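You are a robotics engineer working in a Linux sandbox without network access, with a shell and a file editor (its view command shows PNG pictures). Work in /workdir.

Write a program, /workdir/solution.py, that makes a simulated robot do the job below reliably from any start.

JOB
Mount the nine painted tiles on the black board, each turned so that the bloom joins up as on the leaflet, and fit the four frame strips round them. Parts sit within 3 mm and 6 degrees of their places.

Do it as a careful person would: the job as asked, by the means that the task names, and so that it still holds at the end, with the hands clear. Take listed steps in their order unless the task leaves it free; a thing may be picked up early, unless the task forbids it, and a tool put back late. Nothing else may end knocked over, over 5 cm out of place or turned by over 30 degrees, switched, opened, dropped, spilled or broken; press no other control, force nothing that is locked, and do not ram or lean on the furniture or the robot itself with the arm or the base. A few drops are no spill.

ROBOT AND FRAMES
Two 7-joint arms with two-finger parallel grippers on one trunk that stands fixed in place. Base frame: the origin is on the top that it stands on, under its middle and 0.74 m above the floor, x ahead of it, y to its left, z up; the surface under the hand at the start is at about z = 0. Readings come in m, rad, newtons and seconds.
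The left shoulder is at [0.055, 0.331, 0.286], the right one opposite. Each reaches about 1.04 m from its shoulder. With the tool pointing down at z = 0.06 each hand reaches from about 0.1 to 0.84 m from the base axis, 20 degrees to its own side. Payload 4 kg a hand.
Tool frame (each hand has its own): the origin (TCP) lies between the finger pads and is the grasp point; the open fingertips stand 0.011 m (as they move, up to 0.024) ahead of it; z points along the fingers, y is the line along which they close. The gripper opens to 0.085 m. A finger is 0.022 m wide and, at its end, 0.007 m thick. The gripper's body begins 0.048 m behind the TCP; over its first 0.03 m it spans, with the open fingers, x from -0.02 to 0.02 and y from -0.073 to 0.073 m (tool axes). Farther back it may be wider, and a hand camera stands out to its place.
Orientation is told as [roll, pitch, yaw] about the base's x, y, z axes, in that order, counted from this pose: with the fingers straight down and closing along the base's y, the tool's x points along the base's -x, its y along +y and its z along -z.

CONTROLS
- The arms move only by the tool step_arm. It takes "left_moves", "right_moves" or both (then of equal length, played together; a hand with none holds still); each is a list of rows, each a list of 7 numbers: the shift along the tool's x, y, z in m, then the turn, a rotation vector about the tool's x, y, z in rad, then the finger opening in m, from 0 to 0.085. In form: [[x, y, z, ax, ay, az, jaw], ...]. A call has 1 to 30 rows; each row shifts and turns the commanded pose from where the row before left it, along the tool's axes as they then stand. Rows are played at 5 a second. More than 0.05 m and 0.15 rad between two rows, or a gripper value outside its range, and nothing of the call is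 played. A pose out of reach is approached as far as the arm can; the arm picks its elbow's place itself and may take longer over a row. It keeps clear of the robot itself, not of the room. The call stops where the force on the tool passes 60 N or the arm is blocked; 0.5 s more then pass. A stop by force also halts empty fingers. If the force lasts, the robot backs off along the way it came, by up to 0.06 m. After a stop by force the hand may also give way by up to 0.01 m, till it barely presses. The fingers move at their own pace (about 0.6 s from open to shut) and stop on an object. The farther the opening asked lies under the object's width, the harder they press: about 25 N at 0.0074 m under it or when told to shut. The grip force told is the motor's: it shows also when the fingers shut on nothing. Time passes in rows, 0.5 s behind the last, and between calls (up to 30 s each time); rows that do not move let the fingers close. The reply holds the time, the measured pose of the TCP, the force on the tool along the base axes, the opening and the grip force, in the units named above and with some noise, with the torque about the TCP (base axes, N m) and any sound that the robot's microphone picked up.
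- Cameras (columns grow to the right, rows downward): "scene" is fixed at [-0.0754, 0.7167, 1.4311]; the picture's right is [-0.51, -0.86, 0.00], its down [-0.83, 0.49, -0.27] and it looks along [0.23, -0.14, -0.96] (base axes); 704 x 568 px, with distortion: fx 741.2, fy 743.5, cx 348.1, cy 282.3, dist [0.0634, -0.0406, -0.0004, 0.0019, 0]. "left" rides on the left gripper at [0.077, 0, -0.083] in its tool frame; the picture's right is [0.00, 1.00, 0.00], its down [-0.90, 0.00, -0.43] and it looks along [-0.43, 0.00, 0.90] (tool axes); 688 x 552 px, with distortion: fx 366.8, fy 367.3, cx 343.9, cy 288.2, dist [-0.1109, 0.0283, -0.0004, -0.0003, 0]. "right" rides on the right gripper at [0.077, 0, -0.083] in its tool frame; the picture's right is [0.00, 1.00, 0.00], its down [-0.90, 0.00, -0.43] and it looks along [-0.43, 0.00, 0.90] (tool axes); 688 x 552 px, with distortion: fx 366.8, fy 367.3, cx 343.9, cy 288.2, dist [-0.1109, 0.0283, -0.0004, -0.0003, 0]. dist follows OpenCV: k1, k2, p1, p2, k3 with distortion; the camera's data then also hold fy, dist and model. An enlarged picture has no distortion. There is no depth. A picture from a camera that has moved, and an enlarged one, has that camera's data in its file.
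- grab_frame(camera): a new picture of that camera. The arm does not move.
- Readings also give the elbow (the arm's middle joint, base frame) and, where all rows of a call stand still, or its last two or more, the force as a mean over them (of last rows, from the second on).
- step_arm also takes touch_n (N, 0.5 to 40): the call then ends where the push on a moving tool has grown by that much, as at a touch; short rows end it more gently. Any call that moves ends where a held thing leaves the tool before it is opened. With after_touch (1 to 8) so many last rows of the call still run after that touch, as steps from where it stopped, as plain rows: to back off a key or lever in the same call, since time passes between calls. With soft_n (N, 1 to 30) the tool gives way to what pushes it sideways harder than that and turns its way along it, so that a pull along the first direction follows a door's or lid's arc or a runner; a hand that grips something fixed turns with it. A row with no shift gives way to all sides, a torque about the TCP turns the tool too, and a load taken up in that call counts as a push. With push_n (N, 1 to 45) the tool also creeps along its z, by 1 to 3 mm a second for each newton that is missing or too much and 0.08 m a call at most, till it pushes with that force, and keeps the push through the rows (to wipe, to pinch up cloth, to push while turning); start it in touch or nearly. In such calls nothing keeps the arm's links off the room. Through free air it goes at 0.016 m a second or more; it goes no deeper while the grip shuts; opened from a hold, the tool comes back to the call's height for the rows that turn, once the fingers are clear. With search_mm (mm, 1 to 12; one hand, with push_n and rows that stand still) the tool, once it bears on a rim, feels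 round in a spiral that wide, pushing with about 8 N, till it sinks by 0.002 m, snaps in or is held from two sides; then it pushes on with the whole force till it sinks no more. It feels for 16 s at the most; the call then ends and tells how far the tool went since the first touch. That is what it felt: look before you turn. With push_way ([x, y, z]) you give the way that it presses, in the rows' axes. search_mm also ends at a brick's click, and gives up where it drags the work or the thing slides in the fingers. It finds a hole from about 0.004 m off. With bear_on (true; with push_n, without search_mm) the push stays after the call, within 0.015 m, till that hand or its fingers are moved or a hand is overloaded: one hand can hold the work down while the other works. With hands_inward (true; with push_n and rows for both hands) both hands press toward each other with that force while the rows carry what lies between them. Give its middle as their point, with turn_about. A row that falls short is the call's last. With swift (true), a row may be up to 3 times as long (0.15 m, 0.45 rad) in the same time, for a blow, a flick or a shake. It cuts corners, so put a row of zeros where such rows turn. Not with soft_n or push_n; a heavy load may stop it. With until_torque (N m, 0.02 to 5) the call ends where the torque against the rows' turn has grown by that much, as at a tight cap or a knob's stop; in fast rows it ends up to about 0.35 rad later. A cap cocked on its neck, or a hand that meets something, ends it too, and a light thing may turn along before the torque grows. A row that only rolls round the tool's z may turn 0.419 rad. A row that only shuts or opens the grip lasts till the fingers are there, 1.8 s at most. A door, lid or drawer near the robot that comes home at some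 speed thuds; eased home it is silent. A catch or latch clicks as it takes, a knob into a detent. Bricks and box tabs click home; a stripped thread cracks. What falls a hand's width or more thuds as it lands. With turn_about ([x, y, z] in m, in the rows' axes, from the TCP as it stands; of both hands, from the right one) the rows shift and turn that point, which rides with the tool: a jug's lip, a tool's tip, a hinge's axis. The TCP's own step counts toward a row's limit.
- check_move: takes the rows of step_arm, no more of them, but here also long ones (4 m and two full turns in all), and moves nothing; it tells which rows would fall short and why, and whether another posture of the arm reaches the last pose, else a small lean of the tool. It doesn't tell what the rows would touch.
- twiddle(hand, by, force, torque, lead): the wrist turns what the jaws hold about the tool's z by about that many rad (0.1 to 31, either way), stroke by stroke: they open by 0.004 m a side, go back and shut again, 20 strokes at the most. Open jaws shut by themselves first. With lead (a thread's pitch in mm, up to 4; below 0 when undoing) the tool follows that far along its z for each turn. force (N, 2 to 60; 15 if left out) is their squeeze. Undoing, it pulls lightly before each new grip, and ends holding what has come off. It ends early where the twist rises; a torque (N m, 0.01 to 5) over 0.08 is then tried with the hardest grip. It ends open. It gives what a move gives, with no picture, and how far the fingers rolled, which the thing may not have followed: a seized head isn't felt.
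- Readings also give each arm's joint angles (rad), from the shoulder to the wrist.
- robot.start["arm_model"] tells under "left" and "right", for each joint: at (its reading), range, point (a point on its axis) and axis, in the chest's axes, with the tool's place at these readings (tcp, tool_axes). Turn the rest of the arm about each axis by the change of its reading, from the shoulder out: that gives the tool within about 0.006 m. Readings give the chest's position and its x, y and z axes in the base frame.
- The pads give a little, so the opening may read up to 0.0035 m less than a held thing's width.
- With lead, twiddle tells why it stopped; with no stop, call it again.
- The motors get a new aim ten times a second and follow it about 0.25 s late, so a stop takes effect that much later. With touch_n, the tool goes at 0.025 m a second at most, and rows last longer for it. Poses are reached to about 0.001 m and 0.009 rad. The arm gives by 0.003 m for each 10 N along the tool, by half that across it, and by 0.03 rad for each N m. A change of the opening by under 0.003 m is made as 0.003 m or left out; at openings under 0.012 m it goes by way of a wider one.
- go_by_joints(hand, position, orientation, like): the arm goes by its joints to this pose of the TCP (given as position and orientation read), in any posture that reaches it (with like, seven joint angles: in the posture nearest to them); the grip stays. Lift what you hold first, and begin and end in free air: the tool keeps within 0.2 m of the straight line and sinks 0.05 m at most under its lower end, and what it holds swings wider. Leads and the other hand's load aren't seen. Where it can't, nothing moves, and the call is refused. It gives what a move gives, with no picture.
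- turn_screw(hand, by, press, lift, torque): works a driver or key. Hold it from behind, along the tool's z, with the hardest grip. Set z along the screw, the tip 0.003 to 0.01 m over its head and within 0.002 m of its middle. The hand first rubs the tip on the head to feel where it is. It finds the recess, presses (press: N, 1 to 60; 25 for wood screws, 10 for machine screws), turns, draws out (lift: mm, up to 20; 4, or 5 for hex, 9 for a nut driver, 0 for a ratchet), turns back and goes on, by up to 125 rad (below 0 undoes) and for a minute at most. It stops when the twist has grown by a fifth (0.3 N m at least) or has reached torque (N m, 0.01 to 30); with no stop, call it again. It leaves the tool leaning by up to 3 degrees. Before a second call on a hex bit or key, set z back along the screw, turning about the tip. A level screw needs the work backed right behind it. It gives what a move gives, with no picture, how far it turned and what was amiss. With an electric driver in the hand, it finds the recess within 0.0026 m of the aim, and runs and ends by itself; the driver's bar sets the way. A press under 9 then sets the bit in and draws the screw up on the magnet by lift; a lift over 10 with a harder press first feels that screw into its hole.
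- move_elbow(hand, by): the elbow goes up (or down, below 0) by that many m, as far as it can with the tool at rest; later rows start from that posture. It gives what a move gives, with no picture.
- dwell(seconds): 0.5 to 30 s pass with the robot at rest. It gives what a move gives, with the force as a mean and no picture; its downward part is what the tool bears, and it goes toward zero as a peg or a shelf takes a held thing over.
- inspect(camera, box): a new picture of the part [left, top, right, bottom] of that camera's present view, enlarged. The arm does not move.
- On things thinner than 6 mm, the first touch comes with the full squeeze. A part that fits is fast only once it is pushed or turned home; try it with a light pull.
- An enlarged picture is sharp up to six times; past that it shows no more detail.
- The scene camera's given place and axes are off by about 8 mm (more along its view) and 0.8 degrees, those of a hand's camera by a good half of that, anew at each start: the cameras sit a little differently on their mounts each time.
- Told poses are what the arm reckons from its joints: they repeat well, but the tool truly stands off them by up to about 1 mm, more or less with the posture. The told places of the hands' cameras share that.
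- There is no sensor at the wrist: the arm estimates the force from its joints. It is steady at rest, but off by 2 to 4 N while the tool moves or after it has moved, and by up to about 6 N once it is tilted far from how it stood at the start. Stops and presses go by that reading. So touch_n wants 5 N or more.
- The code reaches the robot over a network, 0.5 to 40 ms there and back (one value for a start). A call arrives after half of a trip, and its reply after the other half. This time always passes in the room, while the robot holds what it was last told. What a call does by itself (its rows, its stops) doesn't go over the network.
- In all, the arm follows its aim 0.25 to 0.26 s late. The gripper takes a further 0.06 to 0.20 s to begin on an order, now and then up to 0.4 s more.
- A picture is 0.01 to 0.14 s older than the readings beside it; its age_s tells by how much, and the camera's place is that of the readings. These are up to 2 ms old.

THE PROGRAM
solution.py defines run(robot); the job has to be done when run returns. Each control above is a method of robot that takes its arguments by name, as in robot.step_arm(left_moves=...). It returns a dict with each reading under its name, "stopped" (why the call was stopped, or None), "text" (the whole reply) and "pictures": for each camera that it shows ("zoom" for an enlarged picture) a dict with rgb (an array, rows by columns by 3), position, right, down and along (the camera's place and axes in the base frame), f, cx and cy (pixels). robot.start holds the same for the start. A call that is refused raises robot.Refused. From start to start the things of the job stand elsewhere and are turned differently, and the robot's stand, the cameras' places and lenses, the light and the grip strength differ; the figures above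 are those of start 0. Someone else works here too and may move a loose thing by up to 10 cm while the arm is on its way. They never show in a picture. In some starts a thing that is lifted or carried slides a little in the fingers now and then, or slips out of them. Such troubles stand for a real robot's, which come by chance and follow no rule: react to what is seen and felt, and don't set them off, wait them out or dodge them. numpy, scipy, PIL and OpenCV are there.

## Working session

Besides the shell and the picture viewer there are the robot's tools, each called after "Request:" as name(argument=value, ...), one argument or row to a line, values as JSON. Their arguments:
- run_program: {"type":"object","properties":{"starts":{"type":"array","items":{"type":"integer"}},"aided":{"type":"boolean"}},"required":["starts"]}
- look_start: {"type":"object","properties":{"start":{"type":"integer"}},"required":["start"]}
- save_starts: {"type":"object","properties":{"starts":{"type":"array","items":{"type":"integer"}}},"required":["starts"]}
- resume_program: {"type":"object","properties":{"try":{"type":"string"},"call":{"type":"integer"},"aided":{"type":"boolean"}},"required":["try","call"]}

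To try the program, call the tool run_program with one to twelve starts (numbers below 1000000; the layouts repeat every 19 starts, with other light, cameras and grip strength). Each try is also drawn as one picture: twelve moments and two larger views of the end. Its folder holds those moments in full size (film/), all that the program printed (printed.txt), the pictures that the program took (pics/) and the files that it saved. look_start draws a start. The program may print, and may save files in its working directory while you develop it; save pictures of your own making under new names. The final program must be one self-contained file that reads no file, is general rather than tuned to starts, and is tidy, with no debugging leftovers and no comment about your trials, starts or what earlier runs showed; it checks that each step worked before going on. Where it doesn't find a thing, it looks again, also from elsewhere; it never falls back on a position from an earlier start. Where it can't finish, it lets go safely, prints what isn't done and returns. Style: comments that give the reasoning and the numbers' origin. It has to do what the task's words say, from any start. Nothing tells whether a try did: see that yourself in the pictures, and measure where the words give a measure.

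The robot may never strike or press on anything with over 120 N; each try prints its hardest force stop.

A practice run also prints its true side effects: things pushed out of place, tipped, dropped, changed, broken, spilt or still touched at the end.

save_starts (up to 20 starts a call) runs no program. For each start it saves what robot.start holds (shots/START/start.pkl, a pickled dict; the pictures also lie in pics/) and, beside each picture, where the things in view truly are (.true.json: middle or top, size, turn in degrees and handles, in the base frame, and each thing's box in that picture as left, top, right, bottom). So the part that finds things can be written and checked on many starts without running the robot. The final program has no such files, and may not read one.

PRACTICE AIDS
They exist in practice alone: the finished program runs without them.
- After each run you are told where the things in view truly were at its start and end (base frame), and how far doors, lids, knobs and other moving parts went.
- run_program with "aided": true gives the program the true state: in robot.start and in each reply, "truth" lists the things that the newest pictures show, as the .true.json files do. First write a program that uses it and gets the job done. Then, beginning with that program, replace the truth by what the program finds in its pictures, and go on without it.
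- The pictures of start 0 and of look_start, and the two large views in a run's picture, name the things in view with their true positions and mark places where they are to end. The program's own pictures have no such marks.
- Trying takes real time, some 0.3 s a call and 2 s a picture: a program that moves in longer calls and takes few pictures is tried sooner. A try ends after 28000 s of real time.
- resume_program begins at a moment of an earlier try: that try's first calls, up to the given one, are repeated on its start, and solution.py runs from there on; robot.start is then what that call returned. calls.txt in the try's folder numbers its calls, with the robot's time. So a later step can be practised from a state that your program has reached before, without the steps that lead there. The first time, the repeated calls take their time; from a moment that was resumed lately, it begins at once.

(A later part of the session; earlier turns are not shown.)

```bash
cd /workdir && cat src/b_vision.py
```

```text
# ---------------------------------------------------------------- pictures

def blur(image, sigma):
    return cv2.GaussianBlur(image, (0, 0), sigma)


def camera_pose(picture):
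    pose = np.eye(4)
    pose[:3, :3] = Rotation.from_matrix(np.c_[picture["right"], picture["down"], picture["along"]]).as_matrix()
    pose[:3, 3] = picture["position"]
    return pose


class View:
    """A hand camera's picture, free of distortion, with the pose that it was taken from."""

    def __init__(self, picture, arm):
        self.arm, self.told, self.f = arm, camera_pose(picture), picture["f"]
        self.zoom = self.f / arm.lens["f"]
        self.centre = np.array([picture["cx"], picture["cy"]]) - 0.5  # told from a pixel's corner
        rgb = picture["rgb"]
        self.free = np.ones(rgb.shape[:2], np.uint8)
        if "dist" in picture:
            lens = np.array([[self.f, 0, self.centre[0]], [0, picture["fy"], self.centre[1]], [0, 0, 1]])
            border = 40  # straightening a barrel lens pushes the picture's rim outward
            self.centre = self.centre + border
            plain = np.array([[self.f, 0, self.centre[0]], [0, self.f, self.centre[1]], [0, 0, 1]])
            size = (rgb.shape[1] + 2 * border, rgb.shape[0] + 2 * border)
            maps = cv2.initUndistortRectifyMap(lens, np.asarray(picture["dist"]), None, plain, size, cv2.CV_32FC1)
            rgb = cv2.remap(rgb, *maps, cv2.INTER_CUBIC, borderMode=cv2.BORDER_REPLICATE)
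            self.free = cv2.remap(self.free, *maps, cv2.INTER_NEAREST)
        self.rgb = rgb
        margin = 0.001 if arm.calibrated else 0.005  # the told mount is some 5 mm off
        for low, high in finger_boxes(arm.opening):
            box = corners(np.subtract(low, margin), np.add(high, margin))
            self.free = self.without(apply(self.tool, box))

    @property
    def pose(self):
        return self.told @ self.arm.correction

    @property
    def tool(self):
        """The tool's pose at the moment of the picture, finer than the readings give it."""
        return self.told @ inverse(MOUNT)

    def pixels(self, in_camera):
        return in_camera[..., :2] / np.maximum(in_camera[..., 2:], 0.005) * self.f + self.centre

    def project(self, points):
        return self.pixels(apply(inverse(self.pose), points))

    def at_height(self, pixels, z):
        """Where the rays through some pixels come down to the height(s) z."""
        pose = self.pose
        rays = np.c_[(np.asarray(pixels, float) - self.centre) / self.f, np.ones(len(pixels))] @ pose[:3, :3].T
        return pose[:3, 3] + rays * ((z - pose[2, 3]) / np.minimum(rays[:, 2], -0.01))[:, None]

    def without(self, *solids):
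        """The mask of usable pixels, less those that some solids cover."""
        free = self.free.copy()
        for solid in solids:
            hull = cv2.convexHull(np.clip(self.project(solid), -2e4, 2e4).astype(np.int32))
            cv2.fillConvexPoly(free, hull, 0)
        return free

    def shows(self, points):
        """The share of some points that lie in the usable picture."""
        return sample(self.free, self.project(points)[None], nearest=True).mean()

    def channel(self, name):
        """A grey picture in which one kind of thing is high and its surroundings are low."""
        red, green, blue = cv2.split(blur(self.rgb.astype(np.float32), 0.7))
        most, least = np.maximum(np.maximum(red, green), blue), np.minimum(np.minimum(red, green), blue)
        if name == "dark":
            return -most / max(np.median(most[self.free > 0]), 60.0)
        if name == "colour":
            return (most - least) / (most + 20)
        if name in ("no blue", "no green"):  # oak print and black lack blue, purple and black lack green
            return -(blue if name == "no blue" else green) / 150
        if name == "warm":  # oak has 0.4 of the light round it; a pixel's own light would shift dark edges
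            light = blur(cv2.dilate(red + blue, np.ones((7, 7))), 2)
            return np.clip((red - blue) / (light + 20) / 0.4, -0.1, 1)
        # In oak, green lies 0.6 of the way from blue to red, unlike in red or yellow paint.
        hue = np.exp(-((green - blue) / np.maximum(red - blue, 5) - 0.6) ** 2 / 0.06)
        return np.clip((red - blue) / (red + blue + 20) / 0.4, -0.1, 1) * (hue if name == "oak" else 1)


def sample(image, pixels, nearest=False):
    pixels = np.clip(pixels, -1e4, 1e4).astype(np.float32)
    return cv2.remap(image, pixels[..., 0], pixels[..., 1], cv2.INTER_NEAREST if nearest else cv2.INTER_LINEAR)


def plane_grid(half, spacing):
    """x and y of a square grid round the origin; x grows with the columns, y with the rows."""
    steps = np.arange(-round(half / spacing), round(half / spacing) + 1) * spacing
    return np.meshgrid(steps, steps)


def scan(view, image, z, shape, half, yaws, spacing, count):
    """The best few (score, pose) of a flat shape at height z anywhere in a picture.

    shape(x, y) gives two masks: where the image should be high and where it should be low.
    The score is the difference of the two means, taken in a map of the table from above.
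    """
    middle = view.at_height([view.centre - (0, 0.2 * view.f)], z)[0]
    x, y = plane_grid(min(0.5, 1.3 * np.linalg.norm(middle - view.pose[:3, 3])), spacing)
    x, y = x + middle[0], y + middle[1]
    pixels = view.project(np.stack([x, y, np.full_like(x, z)], -1))
    seen = sample(view.free, pixels, nearest=True) > 0
    if not seen.any():
        return []
    top = sample(image, pixels)
    top = np.where(seen, top - np.median(top[seen]), 0).astype(np.float32)  # unseen counts as table
    u, v = plane_grid(half, spacing)
    best, best_yaw = np.full(top.shape, -np.inf), np.zeros(top.shape)
    for yaw in yaws:
        high, low = shape(u * np.cos(yaw) + v * np.sin(yaw), v * np.cos(yaw) - u * np.sin(yaw))
        score = cv2.filter2D(top, -1, (high / high.sum() - low / low.sum()).astype(np.float32),
                             borderType=cv2.BORDER_CONSTANT)
        best_yaw[score > best] = yaw
        best = np.maximum(best, score)
    found = []
    for _ in range(count):
        at = np.unravel_index(best.argmax(), best.shape)
        found.append((best[at], rigid(x[at], y[at], 0, best_yaw[at])))
        high, _ = shape(*apply(inverse(found[-1][1]), np.stack([x, y, 0 * x], -1))[..., :2].transpose(2, 0, 1))
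        hull = cv2.convexHull(cv2.findNonZero(high.astype(np.uint8)))
        best[cv2.dilate(cv2.fillConvexPoly(np.zeros(top.shape, np.uint8), hull, 1), np.ones((5, 5))) > 0] = -np.inf
    return found


# ---------------------------------------------------------------- fitting outlines

def gauss_newton(residual, x, spread, noise, steps, scale=np.inf):
    """Least squares with a prior x = 0 +- spread; a spread of 0 fixes that number.

    Residuals well beyond `scale` are outliers and lose their weight.
    """
    free = np.flatnonzero(spread)
    x, prior = x.copy(), 1 / np.asarray(spread, float)[free] ** 2
    for _ in range(steps):
        r = residual(x)
        slopes = np.array([(residual(x + 1e-4 * np.eye(len(x))[i]) - r) / 1e-4 for i in free])
        weighted = slopes / (1 + (r / scale) ** 2) / noise ** 2
        x[free] -= np.linalg.solve(weighted @ slopes.T + np.diag(prior), weighted @ r + prior * x[free])
    return x


def outline_edges(view, image, free, solid, to_camera, reach, foot):
    """Looks across a convex solid's outline for the place where the image falls off.

    Returns points on the solid's edges, their outward normals in the picture, the pixels found
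    and which of them are real edges. Stretches that are hidden, out of view or below `foot` are left out.
    """
    pixels = view.pixels(apply(to_camera, solid))
    hull = cv2.convexHull(np.clip(pixels, -1e4, 1e4).astype(np.float32), returnPoints=False)[:, 0]
    points, normals = [], []
    for i, j in zip(hull, np.roll(hull, -1)):
        along = pixels[j] - pixels[i]
        length = max(np.linalg.norm(along), 1e-6)
        count = int(np.clip(length / (5 * view.zoom), 1, 60))
        points.append(solid[i] + np.outer((np.arange(count) + 0.5) / count, solid[j] - solid[i]))
        normals.append(np.tile([along[1] / length, -along[0] / length], (count, 1)))
    points, normals = np.concatenate(points), np.concatenate(normals)
    step = 0.5 * max(1.0, view.zoom / 2)
    offsets = np.arange(-round(reach / step) - 3, round(reach / step) + 4) * step
    lines = view.pixels(apply(to_camera, points))[:, None] + offsets[:, None] * normals[:, None]
    seen = sample(free, lines, nearest=True).all(1) & (points[:, 2] > foot)
    if not seen.any():
        return points[seen], normals[seen], normals[seen], seen[seen]
    points, normals, lines = points[seen], normals[seen], lines[seen]
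    profile = sample(image, lines)
    fall, offsets = profile[:, :-4] - profile[:, 4:], offsets[3:-3]
    before, top, after = fall[:, :-2], fall[:, 1:-1], fall[:, 2:]
    peaks = (top > 0.06) & (top >= before) & (top >= after)  # grain stays under 0.06 in all channels
    best = np.arange(len(top)), (peaks * top * (1 - 0.4 * (offsets / reach) ** 2)).argmax(1)  # nearer ones count more
    offset = offsets[best[1]] + step * 0.5 * (before - after)[best] / np.minimum((before - 2 * top + after)[best], -1e-6)
    return points, normals, lines[:, lines.shape[1] // 2] + offset[:, None] * normals, peaks[best]


def fit_outlines(views, groups, locate, spread, reaches, covers=()):
    """Moves a model till its outlines lie on the edges in some pictures.

    groups: (channel, solids). locate(view, x) is the model's pose in that camera for the unknowns
    x, whose prior is 0 +- spread. Each round looks for edges within the next of `reaches` (in m),
    but not where `covers` hide the model. Blur makes an outline seem a little wider or narrower,
    so each group's swelling is an unknown too.
    Returns x and, for each group, how many outline points are in view and how many of them fit.
    """
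    size = len(spread)
    x, spread = np.zeros(size + len(groups)), np.r_[spread, [1.0] * len(groups)]
    images = [[view.channel(name) for name, _ in groups] for view in views]
    masks = [view.without(*covers) for view in views]
    for reach in reaches:
        edges = []
        for view, channels, free in zip(views, images, masks):
            to_camera = locate(view, x[:size])
            for g, (name, solids) in enumerate(groups):
                foot = 0.001 if name == "dark" else -np.inf  # a dark thing's foot merges with its shadow
                depths = [max(apply(to_camera, solid.mean(0))[2], 0.08) for solid in solids]
                found = [outline_edges(view, channels[g], free, solid, to_camera, max(reach * view.f / depth, 3), foot)
                         for solid, depth in zip(solids, depths)]
                edges.append((view, g, *map(np.concatenate, zip(*found))))
        group = np.concatenate([np.full(len(edge[2]), edge[1]) for edge in edges])
        real = np.concatenate([edge[5] for edge in edges])

        def misses(x):  # in pixels of the plain picture
            return np.concatenate([
                (((view.pixels(apply(locate(view, x[:size]), points)) - pixels) * normals).sum(1) + x[size + g])
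                / view.zoom for view, g, points, normals, pixels, _ in edges])

        if real.sum() >= 10:
            # Neighbouring points share their errors: all together count as about 20 of 0.3 px.
            x = gauss_newton(lambda x: misses(x)[real], x, spread, 0.3 * np.sqrt(real.sum() / 20), 4,
                             scale=max(0.5, 300 * reach))
    fits = real & (abs(misses(x)) < 1.0)
    return x[:size], np.bincount(group, minlength=len(groups)), np.bincount(group[fits], minlength=len(groups))


def fit_pose(view, groups, pose, spread, reaches, covers=()):
    """fit_outlines for one thing in one picture; the spread is along the thing's own axes."""
    to_camera = inverse(view.pose) @ pose
    x, seen, fits = fit_outlines([view], groups, lambda _, x: to_camera @ rigid(*x), spread, reaches, covers)
    return pose @ rigid(*x), seen, fits


FLAT = (0.02, 0.02, 0, 0.2, 0, 0)  # the spread of a thing that lies flat at a known height
WIDE, NARROW = (0.008, 0.005, 0.003, 0.0015, 0.0015), (0.003, 0.0015, 0.0015)
BOARD_OUTLINES = [("dark", [SLAB]), ("warm", PEGS), ("warm", DOWELS)]


# ---------------------------------------------------------------- finding the things

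def board_guesses(view):
    """Dark between the nine cells and along the rim; lighter on the cells, bare or tiled, and round it."""
    def shape(x, y):
        out = np.maximum(abs(x), abs(y))
        off_cell = np.maximum(abs(x - nearest_turn(0, x, PITCH)), abs(y - nearest_turn(0, y, PITCH)))
        cell = (off_cell < PEG / 2) & (out < 1.5 * PITCH)
        dark = (out < BOARD / 2) & ((off_cell > TILE[0] / 2) | (out > 1.5 * PITCH))
        return dark, cell | ((out > BOARD / 2) & (out < BOARD / 2 + 0.008))
    return scan(view, view.channel("dark"), BOARD_TOP + 0.004, shape, 0.19, np.radians(np.arange(0, 90, 3)), 0.004, 2)


def strip_guesses(view):
    """A band of oak with something else on both sides and beyond its ends."""
    def shape(x, y):
        band = (abs(x) < 0.11) & (abs(y) < 0.009)
        beside = (abs(x) < 0.11) & (abs(abs(y) - 0.021) < 0.004)
        return band, beside | ((abs(abs(x) - 0.135) < 0.015) & (abs(y) < 0.009))
    return scan(view, view.channel("oak"), 0.75 * STRIP[2], shape, 0.152, np.radians(np.arange(0, 180, 3)), 0.004, 6)


def find_disc(view):
    """(quality, pose) of the clock face: a dark or coloured ring, not oak, with a round outline."""
    def shape(x, y):
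        radius = np.hypot(x, y)
        return abs(radius - DISC_RADIUS + 0.012) < 0.011, abs(radius - DISC_RADIUS - 0.008) < 0.007
    image = view.channel("colour") - view.channel("oak").clip(0) + view.channel("dark")
    for _, guess in scan(view, image, DISC_TOP, shape, 0.11, [0.0], 0.004, 1):
        rim = [("no green", [circle(DISC_RADIUS, DISC_TOP, count=64)])]
        pose, seen, fits = fit_pose(view, rim, guess, (0.02, 0.02, 0.002, 0, 0, 0), WIDE)
        if seen[0] >= 40 and fits[0] >= 0.75 * seen[0]:
            return fits[0], pose
    return 0, None


def quads(mask, least):
    """The corners of each four-cornered patch or hole in a mask that has at least so many pixels."""
    mask = cv2.morphologyEx(mask.astype(np.uint8), cv2.MORPH_OPEN, np.ones((2, 2)))
    for contour in cv2.findContours(mask, cv2.RETR_LIST, cv2.CHAIN_APPROX_SIMPLE)[0]:
        hull = cv2.convexHull(contour)
        if cv2.contourArea(contour) >= max(least, 0.9 * cv2.contourArea(hull)):
            quad = cv2.approxPolyDP(hull, 0.03 * cv2.arcLength(hull, True), True)[:, 0]
            if len(quad) == 4:
                yield quad


def underside_guesses(view):
    """The poses that a tile would have if a patch of light wood were its underside, or a hole in one its socket."""
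    wood = -view.channel("dark") * (view.channel("warm") > 0.35)
    for level, side in itertools.product((0.5, 0.7, 0.9, 1.1), (TILE[0], SOCKET)):
        for quad in quads(wood > level, 200):
            rays = (quad - view.centre) / view.f
            _, turns, shifts, _ = cv2.solvePnPGeneric(square(side, 0)[[0, 1, 3, 2]], rays, np.eye(3), None, flags=cv2.SOLVEPNP_IPPE)
            for turn, shift in zip(turns, shifts):  # a small square looks much alike under two tilts
                face = np.r_[np.c_[cv2.Rodrigues(turn)[0], shift], [(0, 0, 0, 1)]]
                pose = view.pose @ face @ rigid(roll=np.pi * (face[:3, 2] @ face[:3, 3] < 0)) @ rigid(z=TILE[2] / 2)
                if -0.015 < pose[2, 3] < 0.075:
                    yield pose


PANEL_CORNERS = np.array([(-1, -1, 0), (-1, 1, 0), (1, 1, 0), (1, -1, 0)]) * PANEL / 2
PANEL_ON_CARD = rigid(0, 0, PANEL_HEIGHT, roll=QUARTER - CARD_LEAN)


def find_panel(view):
    """The pose of the leaflet's view FROM ABOVE (x right, y up the card), or None.

    Of all four-cornered patches of ink only this one is a square of the right size when its
    corners are set at the heights that they have on the leaning card.
    """
    model = apply(PANEL_ON_CARD, PANEL_CORNERS)
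    flat, best = model[:, :2] @ (1, 1j), (0.004, None)
    for level in (60, 85, 110, 135):
        for quad, shift in itertools.product(quads(view.rgb[..., 2] < level, 900), range(4)):
            seen = view.at_height(np.roll(quad, shift, 0), model[:, 2])[:, :2] @ (1, 1j)
            yaw = np.angle(np.vdot(flat, seen - seen.mean()))
            miss = abs(seen - seen.mean() - flat * np.exp(1j * yaw)).max()
            pose = rigid(seen.mean().real, seen.mean().imag, 0, yaw) @ PANEL_ON_CARD
            if miss < best[0] and is_framed(view, pose):
                best = (miss, pose)
    return best[1]


def is_framed(view, panel):
    """Whether a panel shows oak all round and colour in its nine cells."""
    scale = PANEL / BOARD
    frame = np.concatenate([apply(place, [(x, 0, 0) for x in (-0.04, 0, 0.04)]) for place in STRIP_PLACES])
    cells = np.array([(x + 0.01, y + 0.01, 0) for x, y in CELLS])
    warm, colour = (sample(view.channel(name), view.project(apply(panel, points * (scale, scale, 0)))[None])
                    for name, points in (("tan", frame), ("colour", cells)))
    return np.mean(warm > 0.5) > 0.8 and np.median(colour) > 0.4


# ---------------------------------------------------------------- the tiles' paintings

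SAMPLES = 48  # a painting is compared on 48 x 48 points ...
PAINTED = 0.048  # ... over its inner 48 mm, as the leaflet draws lines along the tiles' edges


def cut_out(view, rgb, top, side=PAINTED):
    """The picture of a square in the xy plane of the pose `top`, and which points of it are seen."""
    quad = view.project(apply(top, np.array([(-1, -1, 0), (1, -1, 0), (1, 1, 0), (-1, 1, 0)]) * side / 2))
    size = 2 * SAMPLES
    warp = cv2.getPerspectiveTransform(np.float32([(0, 0), (size, 0), (size, size), (0, size)]) - 0.5, np.float32(quad))
    fine = cv2.warpPerspective(rgb, warp, (size, size), flags=cv2.INTER_LINEAR | cv2.WARP_INVERSE_MAP)
    return cv2.resize(fine, (SAMPLES, SAMPLES), interpolation=cv2.INTER_AREA)


def pattern(patch, sigma):
    """A patch's lines at one scale, evened out in contrast. The glaze's sheen is white, so grey is taken out."""
    colour = patch - patch.mean(2, keepdims=True)
    lines = blur(colour, sigma) - blur(colour, 3 * sigma)
    return lines / np.sqrt(blur((lines ** 2).mean(2), 4 * sigma) + 9.0)[..., None]  # 3 levels are grain


def unit(rows):
    rows = rows - rows.mean(-1, keepdims=True)
    return rows / (np.linalg.norm(rows, axis=-1, keepdims=True) + 1e-6)


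TILE_TOP = rigid(z=TILE[2] / 2)


def fit_painting(view, painting, pose, spread, sigmas=(3.0, 1.5, 0.8)):
    """Moves a tile till its painting matches the picture, from coarse to fine: (pose, correlation)."""
    rgb, x = view.rgb.astype(np.float32), np.zeros(6)
    for sigma in sigmas:
        wanted = unit(pattern(painting, sigma).ravel())

        def misses(x):
            return unit(pattern(cut_out(view, rgb, pose @ TILE_TOP @ rigid(*x)), sigma).ravel()) - wanted

        x = gauss_newton(misses, x, spread, 0.05, 5)
    return pose @ TILE_TOP @ rigid(*x) @ inverse(TILE_TOP), 1 - (misses(x) ** 2).sum() / 2


class Bloom:
    """The nine paintings, cut from an enlarged picture of the leaflet's view FROM ABOVE."""

    YAWS = np.radians(np.arange(0, 360, 10))
    SPACING = 0.0025

    def __init__(self, view, panel):
        scale, rgb = PANEL / BOARD, view.rgb.astype(np.float32)
        self.paintings = [cut_out(view, rgb, panel @ rigid(x * scale, y * scale), PAINTED * scale) for x, y in CELLS]
        # For a first guess, each painting's inner disc is kept coarsely, in every turn.
        x, y = plane_grid(PAINTED / 2, self.SPACING)
        self.disc = np.hypot(x, y) < PAINTED / 2
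        turned = np.exp(-1j * self.YAWS)[:, None] * (x + 1j * y)[self.disc]
        pixels = (np.stack([turned.real, turned.imag], -1) / PAINTED * SAMPLES + (SAMPLES - 1) / 2).clip(0, SAMPLES - 1)
        self.discs = np.array([unit(sample(blur(p, 1.5), pixels).reshape(len(self.YAWS), -1)) for p in self.paintings])

    def guesses(self, view):
        """(correlation, tile number, pose) for each patch of colour that is a tile's size."""
        def shape(x, y):
            return np.hypot(x, y) < 0.022, abs(np.hypot(x, y) - 0.045) < 0.008

        found, reach, rgb = [], 6, view.rgb.astype(np.float32)
        x, y = plane_grid(PAINTED / 2 + reach * self.SPACING, self.SPACING)
        for score, spot in scan(view, view.channel("colour"), TILE[2], shape, 0.056, [0.0], 0.004, 20):
            if score < 0.05:
                break
            smooth = blur(rgb, 0.001 * view.f / np.linalg.norm(spot[:3, 3] - view.pose[:3, 3]))
            top = sample(smooth, view.project(apply(spot, np.stack([x, y, np.full_like(x, TILE[2])], -1))))
            windows = np.lib.stride_tricks.sliding_window_view(top, self.disc.shape, (0, 1))
            match = unit(windows.transpose(0, 1, 3, 4, 2)[:, :, self.disc].reshape(*windows.shape[:2], -1))
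            match = np.tensordot(self.discs, match, (2, 2))
            number = match.max((1, 2, 3)).argmax()
            for _ in range(2):  # the best turn, and the best that is well apart from it
                turn, row, column = np.unravel_index(match[number].argmax(), match[number].shape)
                pose = spot @ rigid((column - reach) * self.SPACING, (row - reach) * self.SPACING, TILE[2] / 2, self.YAWS[turn])
                found.append((match[number, turn, row, column], number, pose))
                match[number, (turn + np.arange(-3, 4)) % len(self.YAWS)] = -1
        return sorted(found, key=lambda guess: -guess[0])
```

```bash
cd /workdir && cat src/c_arm.py && cat src/d_world.py
```

```text
# ---------------------------------------------------------------- the arms

HIGH = 0.33  # at this height a hand passes over the leaflet, the tallest thing on the table


class Trouble(Exception):
    """A step did not work out; the hand has to let go and look again."""


def raised(pose, by):
    return rigid(z=by) @ pose


def subdivided(path, shift, turn):
    """The poses (six numbers) that follow a path's first one in steps of at most shift and turn."""
    steps = []
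    for a, b in zip(path, path[1:]):
        count = int(np.ceil(max(np.linalg.norm((b - a)[:3]) / shift, abs(b - a)[3:].sum() / turn, 1e-6)))
        steps += [a + (b - a) * (k + 1) / count for k in range(count)]
    return steps


def tool_pose(six):
    return rigid(*six) @ DOWN


class Arm:
    """One arm with its hand and camera. Its paths are lists of six numbers, with the yaw unwound."""

    UPPER, FORE, HAND, SHOULDER = 0.42, 0.314, 0.309, 0.286  # link lengths and height in arm_model

    def __init__(self, robot, name):
        self.robot, self.name, self.side = robot, name, 1 if name == "left" else -1
        self.base = np.array(robot.start["arm_model"][name]["point"][0][:2])
        self.jaw, self.correction, self.calibrated = OPEN, np.eye(4), False
        self.lens, self.offset = robot.start["pictures"][name], np.zeros(3)
        self.read(robot.start)
        self.align(View(self.lens, self), 1)
        self.aim = self.at  # the pose that the arm has been told to hold; rows start from there

    def read(self, reply):
        self.joints, self.opening = reply[self.name + "_joint angles"], reply[self.name + "_opening"]
        self.at = np.r_[reply[self.name + "_position"] + self.offset, reply[self.name + "_orientation"][::-1]]
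        # The wrist's two rolls add up to zero when the camera is on the side away from the arm's base.
        twist = self.joints[4] + self.joints[6]
        self.at[3] = nearest_turn(self.at[3], self.bearing(self.at) + np.pi - self.side * twist)

    @property
    def tool(self):
        return tool_pose(self.at)

    @property
    def flipped(self):
        """Whether the shoulder or the wrist is bent the other way, which leaves the joints little range."""
        return min(self.joints[1], self.joints[5]) < 0

    def align(self, view, share):
        """The TCP's readings stand off the camera's by a steady 1 mm or so; the camera's count."""
        change = share * (view.tool[:3, 3] - self.at[:3])
        self.offset, self.at = self.offset + change, self.at + np.r_[change, 0, 0, 0]

    def look(self):
        view = View(self.robot.grab_frame(camera=self.name)["pictures"][self.name], self)
        self.align(view, 0.2)
        return view

    def wrist(self, tool):
        return apply(tool, (0, 0, -self.HAND)) - (*self.base, self.SHOULDER)

    def bearing(self, six):
        x, y, _ = self.wrist(tool_pose(six))
        return np.arctan2(y, x)

    def six(self, tool, near=None):
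        """A pose's numbers, with the yaw next to another pose's or else within the last joint's range."""
        six = numbers(tool @ DOWN)
        six[3] = nearest_turn(six[3], self.bearing(six) + np.pi if near is None else near[3])
        return six

    def ease(self, tool):
        """How well a pose suits the arm with its elbow up: about the angle that is left to the nearest limit.

        The limits lie a little inside the joints' ranges. They also rule out the two postures where the
        arm would flip over: an upright upper arm, and a tool that leans outward as far as the forearm.
        """
        wrist = self.wrist(tool)
        span, out = np.linalg.norm(wrist), np.hypot(*wrist[:2])
        lift = np.arccos(np.clip((self.UPPER ** 2 + span ** 2 - self.FORE ** 2) / (2 * self.UPPER * span), -1, 1))
        rise = np.arctan2(wrist[2], out) + lift
        # Directions in the arm's upright plane, as outward + i upward.
        forearm = (complex(out, wrist[2]) - self.UPPER * np.exp(1j * rise)) / self.FORE
        bend = forearm * complex(tool[:2, 2] @ wrist[:2] / out, -tool[2, 2])
        return min(4 * (span - 0.255), 10 * (0.715 - span), QUARTER - 0.1 - rise, bend.real - np.cos(1.95), bend.imag - 0.1)

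    def reaches(self, tool):
        return self.ease(tool) > 0

    def outpost(self, bearing, radius, pitch=0.0, yaw=None):
        """A high pose at a bearing toward the arm's own side; without a yaw, the camera looks nearly outward."""
        bearing *= self.side
        x, y = self.base + radius * np.array([np.cos(bearing), np.sin(bearing)])
        return tool_pose((x, y, HIGH, bearing + self.side * 0.35 if yaw is None else yaw, pitch, 0))

    def viewpoint(self, point, distance, yaw, pitch):
        """The pose that shows a point in the middle of the picture's part above the fingers."""
        turned = tool_pose((0, 0, 0, yaw, pitch, 0))
        return rigid(*(point - apply(turned @ MOUNT, (0, -0.15 * distance, distance)))) @ turned

    def ways(self, start, end, level):
        """Paths between two poses that keep above a level: straight, or swinging round the base."""
        first, last = start.copy(), end.copy()
        first[2], last[2] = max(start[2], level), max(end[2], level)
        yield [start, first, last, end]
        spokes = [complex(*(pose[:2] - self.base)) for pose in (first, last)]
        for radius in (None, 0.40, 0.33, 0.50):
            count = int(abs(np.angle(spokes[1]) - np.angle(spokes[0])) / 0.4) + 2
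            swing = np.linspace(first, last, count)
            arc = (radius or np.linspace(*np.abs(spokes), count)) * np.exp(1j * np.linspace(*np.angle(spokes), count))
            swing[:, :2] = self.base + np.c_[arc.real, arc.imag]
            yield [start, first, *swing, last, end]

    def rows(self, path, shift, turn):
        tools = [tool_pose(six) for six in [self.aim] + subdivided([self.aim, *path], shift, turn)]
        steps = [inverse(a) @ b for a, b in zip(tools, tools[1:])]
        return [[*step[:3, 3].tolist(), *Rotation.from_matrix(step[:3, :3]).as_rotvec().tolist(), float(self.jaw)]
                for step in steps]

    def can_follow(self, path):
        """Asks the robot about a path, or about as much of it as check_move takes (30 rows, 4 m, two turns)."""
        rows = np.array([row for row in self.rows(path, 1.0, 1.5) if np.abs(row[:6]).max() > 1e-5][:30]).reshape(-1, 7)
        used = np.cumsum(np.linalg.norm(rows[:, :6].reshape(-1, 2, 3), axis=2), axis=0)
        rows = rows[(used < (3.9, 12.0)).all(1)].tolist()
        return not rows or "fall short" not in self.robot.check_move(**{self.name + "_moves": rows})["text"]

    def play(self, path, shift=0.03, rest=1, **options):
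        """Plays a path and some rows at rest; tells why they were stopped, if they were."""
        rows = self.rows(path, shift, 0.13) + [[0] * 6 + [float(self.jaw)]] * rest
        for first in range(0, len(rows), 30):
            try:
                reply = self.robot.step_arm(**{self.name + "_moves": rows[first:first + 30]}, **options)
            except self.robot.Refused as refusal:
                self.aim = self.at
                raise Trouble(f"the {self.name} arm refused to move: {refusal}") from refusal
            self.read(reply)
            if reply["stopped"]:
                self.aim = self.at
                return reply["stopped"]
        self.aim = path[-1] if path else self.aim
        return None

    def follow(self, path, shift=0.03):
        """Moves through free air and comes to rest, so that a picture taken next is sharp."""
        stopped = self.play(path, shift)
        for _ in range(3):
            if not stopped and apart(self.tool, tool_pose(self.aim))[0] > 0.002:
                stopped = self.play([])  # a swinging elbow holds the tool back for a while
        distance, angle = apart(self.tool, tool_pose(path[-1]))
        if stopped or distance > 0.008 or angle > 0.05:
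            self.aim = self.at
            raise Trouble(f"the {self.name} arm did not arrive: {stopped or 'it fell short'}")
        # The joints stick by about 0.4 mm and 4 mrad at random. A larger error means that the aim is
        # not known, as after a stop; making up for a smaller one in full would only rock the tool.
        error = self.at - self.aim
        self.aim = self.aim + error * np.where(abs(error) > [0.0015] * 3 + [0.006] * 3, 1, [0.5] * 3 + [0] * 3)

    def unwind(self, bearing):
        """Goes to an outpost by the joints, into the plain posture; False if the robot finds no way."""
        six = self.six(self.outpost(bearing, 0.44))
        try:
            self.read(self.robot.go_by_joints(hand=self.name, position=six[:3].tolist(),
                                              orientation=[0, 0, float(nearest_turn(six[3], 0))],
                                              like=[-bearing, 0.25, 0, 1.5, 0, 1.3, np.pi - 0.35]))
        except self.robot.Refused:
            return False
        self.aim = self.at
        return True

    def settle(self, tool):
        """Comes down onto a pose in short steps, each of which makes up for the last one's error."""
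        for z in (0.009, 0.006, 0.003, 0):
            self.follow([self.six(raised(tool, z), self.at)], 0.012)

    def lower_to(self, tool):
        """Creeps down to a pose, and tells if it stopped at a touch; 8 N is twice the force reading's drift."""
        return self.play([self.six(tool, self.at)], 0.005, rest=0, touch_n=8)

    def feel(self):
        """Feels round in a spiral for the hole or peg that the held part has missed, and presses it home."""
        self.play([], rest=2, push_n=8, search_mm=3, push_way=(-self.tool[2, :3]).tolist())
        self.aim = self.at

    def rise(self, by):
        self.follow([self.at + (0, 0, by, 0, 0, 0)], 0.012)

    @property
    def grips(self):
        """Whether something keeps the jaws from closing as far as they were told."""
        return self.opening > self.jaw + 0.004

    def holds(self, width):
        """Whether that is a part of this width; the pads give by up to 3.5 mm."""
        return self.grips and abs(self.opening - width) <= 0.0035

    def set_jaw(self, opening):
        self.jaw = opening
        self.play([], rest=2)
# ---------------------------------------------------------------- what is known of the table

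TILE_FACE = lattice((-0.022, -0.022, TILE[2] / 2), (0.022, 0.022, TILE[2] / 2), 0.008)
HALF_TURN = rigid(yaw=np.pi)


@dataclass(eq=False)
class Part:
    """What tiles and strips have in common. Each kind gives its body, its guide (the height of the peg
    or dowels that it goes on), its sockets (the openings in its underside) and its way to be measured."""

    name: str
    places: list  # where on the board it may go
    pose: np.ndarray = None  # None while it is not known
    place: int = None  # which of its places it has been seen seated in
    toppled: int = 0  # quarter turns about its x axis since it stood upright; its pose's z still points up
    heading: tuple = (1, 0, 0)  # its x axis when a hand last had it
    mishaps: tuple = ()  # the moves that went wrong with it
    put_off: int = 0  # how often no move was found for it

    @property
    def is_tile(self):
        return isinstance(self, Tile)

    @property
    def size(self):
        return np.ptp(self.body, axis=0)

    @property
    def width(self):
        return self.size[1]

    @property
    def lies_low(self):
        """Whether it is mounted or lies flat on the table, rather than on other things."""
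        return self.place is not None or self.pose[2, 3] < self.size[2] / 2 + 0.003

    def held_by(self, tool, grasp):
        self.pose = tool @ inverse(grasp)
        self.heading = self.pose[:3, 0]

    def resting(self, view, guess, covers, levels):
        """As measure(), for a part at rest: flat on one of some levels, unless it clearly is not."""
        quality, free = self.measure(view, guess, self.leaning, covers)
        quality *= free[2, 3] > self.size[2] / 2 - 0.004  # not sunk into the table
        near = free if quality else guess
        z = min(np.array(levels) + self.size[2] / 2, key=lambda z: abs(z - near[2, 3]))
        x, y, _ = view.at_height(view.project(near[None, :3, 3]), z)[0]
        flat = self.measure(view, rigid(x, y, z, numbers(near)[3]), FLAT, covers)
        return max(flat, (quality / self.leaning_bonus, free), key=lambda entry: entry[0])

    def grasp_in(self, view, grasp):
        """A grasp as a picture of the held part shows it now.

        Between the pads a part can only slide, and turn about the line along which they close.
        """
        across = abs(grasp[1, 1]) > 0.5
        spread = (0.01, 0.001, 0.01, 0.01, 0.2, 0.01) if across else (0.001, 0.01, 0.01, 0.01, 0.01, 0.2)
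        for down, along in itertools.product((0, 0.005, 0.01), (0, 0.006, -0.006)):
            guess = rigid(z=-down) @ view.tool @ rigid(along) @ inverse(grasp)
            quality, pose = self.measure(view, guess, spread)
            if quality:
                return inverse(pose) @ view.tool
        return grasp


@dataclass(eq=False)
class Tile(Part):
    painting: np.ndarray = None

    body, guide, sockets = TILE_BODY, PEG_TOP - BOARD_TOP, [(0, 0, -TILE[2] / 2)]
    leaning, leaning_bonus = (0.02, 0.02, 0.02, 0.2, 0.2, 0.2), 1.03  # more unknowns always fit up to 2 % better

    def measure(self, view, pose, spread, covers=()):
        """(quality, pose) from a picture, starting at a guess; quality 0 if the tile is not there."""
        pose, match = fit_painting(view, self.painting, pose, spread)
        # Other things match by up to 0.4. From afar the finest lines are lost, which lowers a true match.
        return match * (match > (0.7 if apart(view.pose, pose)[0] < 0.35 else 0.55)), pose

    def locate(self, view, guess, covers, levels):
        return self.resting(view, guess, covers, levels) if view.shows(apply(guess, TILE_FACE)) > 0.9 else (0, guess)

    def study(self, view):
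        """A close picture gives the painting more truly than the leaflet, unless the glaze shines."""
        if self.measure(view, self.pose, FLAT)[0] > 0.9:
            self.painting = cut_out(view, view.rgb.astype(np.float32), self.pose @ TILE_TOP)


class Strip(Part):
    guide, sockets = DOWEL_TOP - BOARD_TOP, [(x, 0, -STRIP[2] / 2) for x in (-DOWEL_ALONG, DOWEL_ALONG)]
    leaning, leaning_bonus = (0.02, 0.02, 0.02, 0.2, 0.2, 0.02), 1.2  # for an outline, up to 15 % better

    @property
    def body(self):
        return apply(rigid(roll=self.toppled * QUARTER), STRIP_BODY)

    def measure(self, view, pose, spread, covers=()):
        """As for a tile. The holes prove its place along its length; a toppled strip has none on top."""
        outlines = [("warm", [self.body]), ("dark", [hole + (0, 0, self.size[2] / 2) for hole in HOLES])]
        for _ in range(3):
            pose, seen, fits = fit_pose(view, outlines, pose, spread, WIDE, covers)
            outline, holes = fits / np.maximum(seen, (65, 12))  # a hole has 16 points; too little in view is no proof
            if outline < 0.6:
                break
            if outline * holes > 0.45:  # other wood reaches 0.35
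                return fits.sum() * (not self.toppled), pose
            covered, slid = self.slid(view, pose, covers)
            if apart(slid, pose)[0] < 0.005:
                return covered * outline * bool(self.toppled and outline > 0.75 and seen[1] >= 8), pose
            pose = slid
        return 0, pose

    def slid(self, view, pose, covers):
        """Shifts a pose along the strip's length to where it best covers the oak in view: (mm covered, pose)."""
        top = pose @ rigid(z=self.size[2] / 2)
        along, shifts = np.arange(-0.22, 0.22, 0.001), np.arange(-0.08, 0.08, 0.001)
        line = view.project(apply(top, np.outer(along, (1, 0, 0))))[None]
        oak = (sample(view.channel("warm"), line)[0] / 0.4 - 1).clip(-1, 1)
        ends = apply(inverse(top), view.at_height(view.project(apply(pose, self.body)), top[2, 3]))[:, 0]
        x = along - shifts[:, None]
        wood = (x > ends.min()) & (x < ends.max()) & (abs(abs(x) - DOWEL_ALONG) >= HOLE_RADIUS * (not self.toppled))
        covered = wood @ (oak * sample(view.without(*covers), line, nearest=True)[0])
        return max(covered.max(), 0), pose @ rigid(shifts[(covered - abs(shifts)).argmax()])

    def locate(self, view, guess, covers, levels):
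        """As resting(). Only the mitres tell which way round an upright strip lies, and the frame hides them.

        A toppled one looks the same both ways round, so it is taken to have kept its heading.
        """
        if self.toppled:
            return self.resting(view, guess if guess[:3, 0] @ self.heading > 0 else guess @ HALF_TURN, covers, levels)
        quality, pose = self.resting(view, guess, covers, levels)
        if abs(pose[2, 3] - self.places[0][2, 3]) > 0.001:
            turned = self.resting(view, (pose if quality else guess) @ HALF_TURN, covers, levels)
            if turned[0] > quality + 2:
                return turned
        return quality, pose


def overlap(a, b):
    """Whether two parts cover each other from above by more than the 3 mm that each pose may be off."""
    outlines = [cv2.convexHull(np.float32(apply(part.pose, part.body - 0.003 * np.sign(part.body))[:, :2]) * 1000)
                for part in (a, b)]
    return cv2.intersectConvexConvex(*outlines)[0] > 5  # in square mm


class Obstacles:
    """Things in the way, as balls: rows of x, y, z and radius."""

    FAR = 0.02  # wider gaps than this need not be told apart

    def __init__(self, clouds):
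        self.balls = np.concatenate([np.c_[points, np.full(len(points), radius)] for points, radius in clouds])

    def gap(self, pose, boxes):
        low, high = np.transpose(boxes, (1, 0, 2))
        local, radii = (self.balls[:, :3] - pose[:3, 3]) @ pose[:3, :3], self.balls[:, 3:]
        near = ((local > low.min(0) - radii - self.FAR) & (local < high.max(0) + radii + self.FAR)).all(1)
        out = np.maximum(low - local[near, None], local[near, None] - high)
        gaps = np.linalg.norm(out.clip(0), axis=2) + out.max(2).clip(None, 0) - radii[near]
        return gaps.min(initial=self.FAR)

    def room(self, tool, opening, held=None):
        """How far the hand is from everything, the table included. held: (size, pose in the tool's frame)."""
        fingers = finger_boxes(opening)
        low, high = np.transpose(fingers + WRIST_BOXES, (1, 0, 2))
        lowest = tool[2, 3] + np.minimum(low * tool[2, :3], high * tool[2, :3]).sum(1).min()
        room = min(lowest, self.gap(tool, fingers), self.gap(tool, WRIST_BOXES) - 0.003)  # the wrist is known less well
        return room if held is None else min(room, self.gap(tool @ held[1], [(-held[0] / 2, held[0] / 2)]))


class World:
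    def __init__(self, arms):
        self.posts = [(*arm.base, 0.055) for arm in arms] + [(0, 0, 0.06)]  # the arms' columns and the mast
        self.board = self.panel = self.disc = self.bloom = self.table = None
        self.parts = []

    def learn(self, bloom):
        self.bloom = bloom
        self.parts = [Tile(f"the tile for row {k // 3 + 1}, column {k % 3 + 1}", [TILE_PLACES[k]], painting=painting)
                      for k, painting in enumerate(bloom.paintings)]
        self.parts += [Strip(f"frame strip {k + 1}", STRIP_PLACES) for k in range(4)]

    def others(self, part=None):
        return [other for other in self.parts if other is not part and other.pose is not None]

    def loose(self):
        return [part for part in self.parts if part.place is None]

    def map_table(self):
        """Lists the spots that are surely on the table: those that lie among the things seen on it."""
        known = np.concatenate([apply(part.pose, part.body) for part in self.others()] + [apply(self.board, SLAB)])[:, :2]
        hull = cv2.convexHull(np.float32(known))
        self.table = [spot for spot in lattice(known.min(0), known.max(0), 0.025)
                      if cv2.pointPolygonTest(hull, spot.tolist(), True) > 0.03]

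    def free_places(self, part):
        taken = [other.place for other in self.others(part) if other.places is part.places]
        return [k for k in range(len(part.places)) if k not in taken]

    def covers(self, part=None):
        """The solids that may hide something in a picture, but for one part."""
        solids = [apply(other.pose, other.body) for other in self.others(part)]
        return solids + ([] if self.disc is None else [apply(self.disc, circle(DISC_RADIUS + 0.002, DISC_BOTTOM, DISC_TOP))])

    def obstacles(self, part=None):
        clouds = [(lattice((x, y, 0), (x, y, 0.32), 0.02), radius) for x, y, radius in self.posts]
        clouds += [(apply(other.pose, lattice(-other.size / 2, other.size / 2, 0.005)), 0) for other in self.others(part)]
        card = lattice((-CARD_WIDTH / 2, -0.07, 0), (CARD_WIDTH / 2, CARD_LENGTH - 0.06, 0), 0.015)
        if self.panel is not None:
            clouds.append((apply(self.panel, card - (PANEL_RIGHT, 0, 0)), 0.012))
        if self.board is not None:
            clouds += [(apply(self.board, lattice(solid.min(0), solid.max(0), 0.006)), 0) for solid in [SLAB] + PEGS]
            clouds += [(apply(self.board, solid), 0) for solid in DOWELS]
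        if self.disc is not None:
            face = np.concatenate([circle(r, 0.048, count=int(1000 * r) + 1) for r in np.arange(0, DISC_RADIUS, 0.0058)])
            rest = lattice((-REST / 2, -REST / 2, 0), (REST / 2, REST / 2, DISC_BOTTOM), 0.008)
            beyond = rigid(0.22, -0.225, yaw=-QUARTER) @ PANEL_ON_CARD  # that kit's leaflet stands behind it
            spot = rigid(*self.disc[:2, 3])
            clouds += [(apply(spot, face), 0.006), (apply(spot, rest), 0.005), (apply(spot @ beyond, card), 0.012)]
        return Obstacles(clouds)

    def set_board(self, pose):
        self.board = pose
        for part in self.parts:
            if part.place is not None:
                part.pose = pose @ part.places[part.place]

    def board_outlines(self):
        """The board's outlines that are still bare; inside a full frame, the frame's instead."""
        mounted = [(part.size, inverse(part.places[part.place])) for part in self.parts if part.place is not None]
        pegs, dowels = ([solid for solid in solids
                         if not any((abs(apply(into, solid.mean(0))) < size / 2).all() for size, into in mounted)]
                        for solids in (PEGS, DOWELS))
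        groups = [("dark", [SLAB]), ("warm", pegs), ("warm", dowels)]
        return [group for group in groups if group[1]] if dowels else [("warm", [square(BOARD, BOARD_TOP, DOWEL_TOP)])]

    def measure_board(self, view, reaches=NARROW):
        """Brings the board up to date; False if the picture shows that it is not there."""
        outlines = self.board_outlines()
        pose, seen, fits = fit_pose(view, outlines, self.board, (0.003, 0.003, 0, 0.0015, 0, 0), reaches,
                                    self.covers() if len(outlines) > 1 else ())
        if fits.sum() >= max(14, 0.55 * seen.sum()):  # a dowel alone has 16 points or more
            self.set_board(pose)
            return True
        return seen.sum() < 25

    def find_board(self, views):
        """Looks for the board anywhere, and keeps the turn that it had, or that of the leaflet."""
        found = []
        for view in views:
            for score, guess in board_guesses(view):
                if score > 0.2:
                    pose, seen, fits = fit_pose(view, BOARD_OUTLINES, guess, FLAT, WIDE)
                    if fits[0] >= max(40, 0.5 * seen[0]):
                        found.append((score, pose))
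        if not found:
            return False
        x, y, _, yaw, _, _ = numbers(max(found, key=lambda entry: entry[0])[1])
        before = self.panel if self.board is None else self.board
        self.set_board(rigid(x, y, 0, nearest_turn(yaw, numbers(before)[3], QUARTER)))
        return True

    def find_disc(self, views):
        self.disc = max(map(find_disc, views), key=lambda entry: entry[0])[1]

    def sightings(self, view, tiles, strips):
        """(quality, the part as seen, the parts that it may be) for all that a picture shows of some parts."""
        for likeness, number, guess in self.bloom.guesses(view) if tiles else []:
            if likeness > 0.4 and (tile := self.parts[number]) in tiles:
                quality, pose = tile.locate(view, guess, (), self.levels(tile, guess))
                yield quality, replace(tile, pose=pose), [tile]
        for score, guess in strip_guesses(view) if strips else []:
            for toppled in (0, 1, -1) if score > 0.2 else ():
                strip = replace(strips[0], toppled=toppled)
                quality, strip.pose = strip.locate(view, guess, self.covers(), self.levels(strip, guess))
                # It takes both ends to tell which side of a toppled strip is up.
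                if not toppled or view.shows(apply(strip.pose, [(-0.14, 0, 0), (0.14, 0, 0)])) == 1:
                    yield quality, strip, strips
                if quality and not toppled:
                    break

    def find_parts(self, views, wanted):
        """Looks for some parts anywhere in some pictures; the surest sightings claim their spots first."""
        for part in wanted:
            part.pose = part.place = None
        tiles, strips = [part for part in wanted if part.is_tile], [part for part in wanted if not part.is_tile]
        found = [((bool(seen.toppled), not view.arm.calibrated, -quality), seen, parts)
                 for view in views for quality, seen, parts in self.sightings(view, tiles, strips) if quality]
        for _, seen, parts in sorted(found, key=lambda entry: entry[0]):
            part = next((part for part in parts if part.pose is None), None)
            if part and not any(overlap(seen, other) and abs(seen.pose[2, 3] - other.pose[2, 3]) < 0.008
                                for other in self.others()):
                part.pose, part.toppled = seen.pose, seen.toppled

    def levels(self, part, pose):
        """The heights that a part may lie on at about some pose: the top of a part there, else the table or the board."""
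        tops = [other.pose[2, 3] + other.size[2] / 2 for other in self.others(part)
                if other.lies_low and overlap(replace(part, pose=pose), other)]
        on_board = abs(apply(inverse(self.board), pose[:3, 3])[:2]).max() < BOARD / 2
        return [max(tops)] if tops else [0, BOARD_TOP] if on_board else [0]

    def track(self, view, part):
        """Measures a loose part again where it was; False if it is not seen there."""
        quality, pose = part.locate(view, part.pose, self.covers(part), self.levels(part, part.pose))
        if quality:
            part.pose = pose
        return bool(quality)

    def check_seat(self, part):
        """Notes the place that a part is seated in, if any: within four fifths of the job's limits."""
        part.place = None
        for k in self.free_places(part):
            x, y, z, yaw, pitch, roll = numbers(inverse(self.board @ part.places[k]) @ part.pose)
            if np.hypot(x, y) < 0.0024 and abs(z) < 0.003 and abs(yaw) < 0.084 and np.hypot(pitch, roll) < 0.09 \
                    and not part.toppled:
                part.place = k
        return part.place is not None
```

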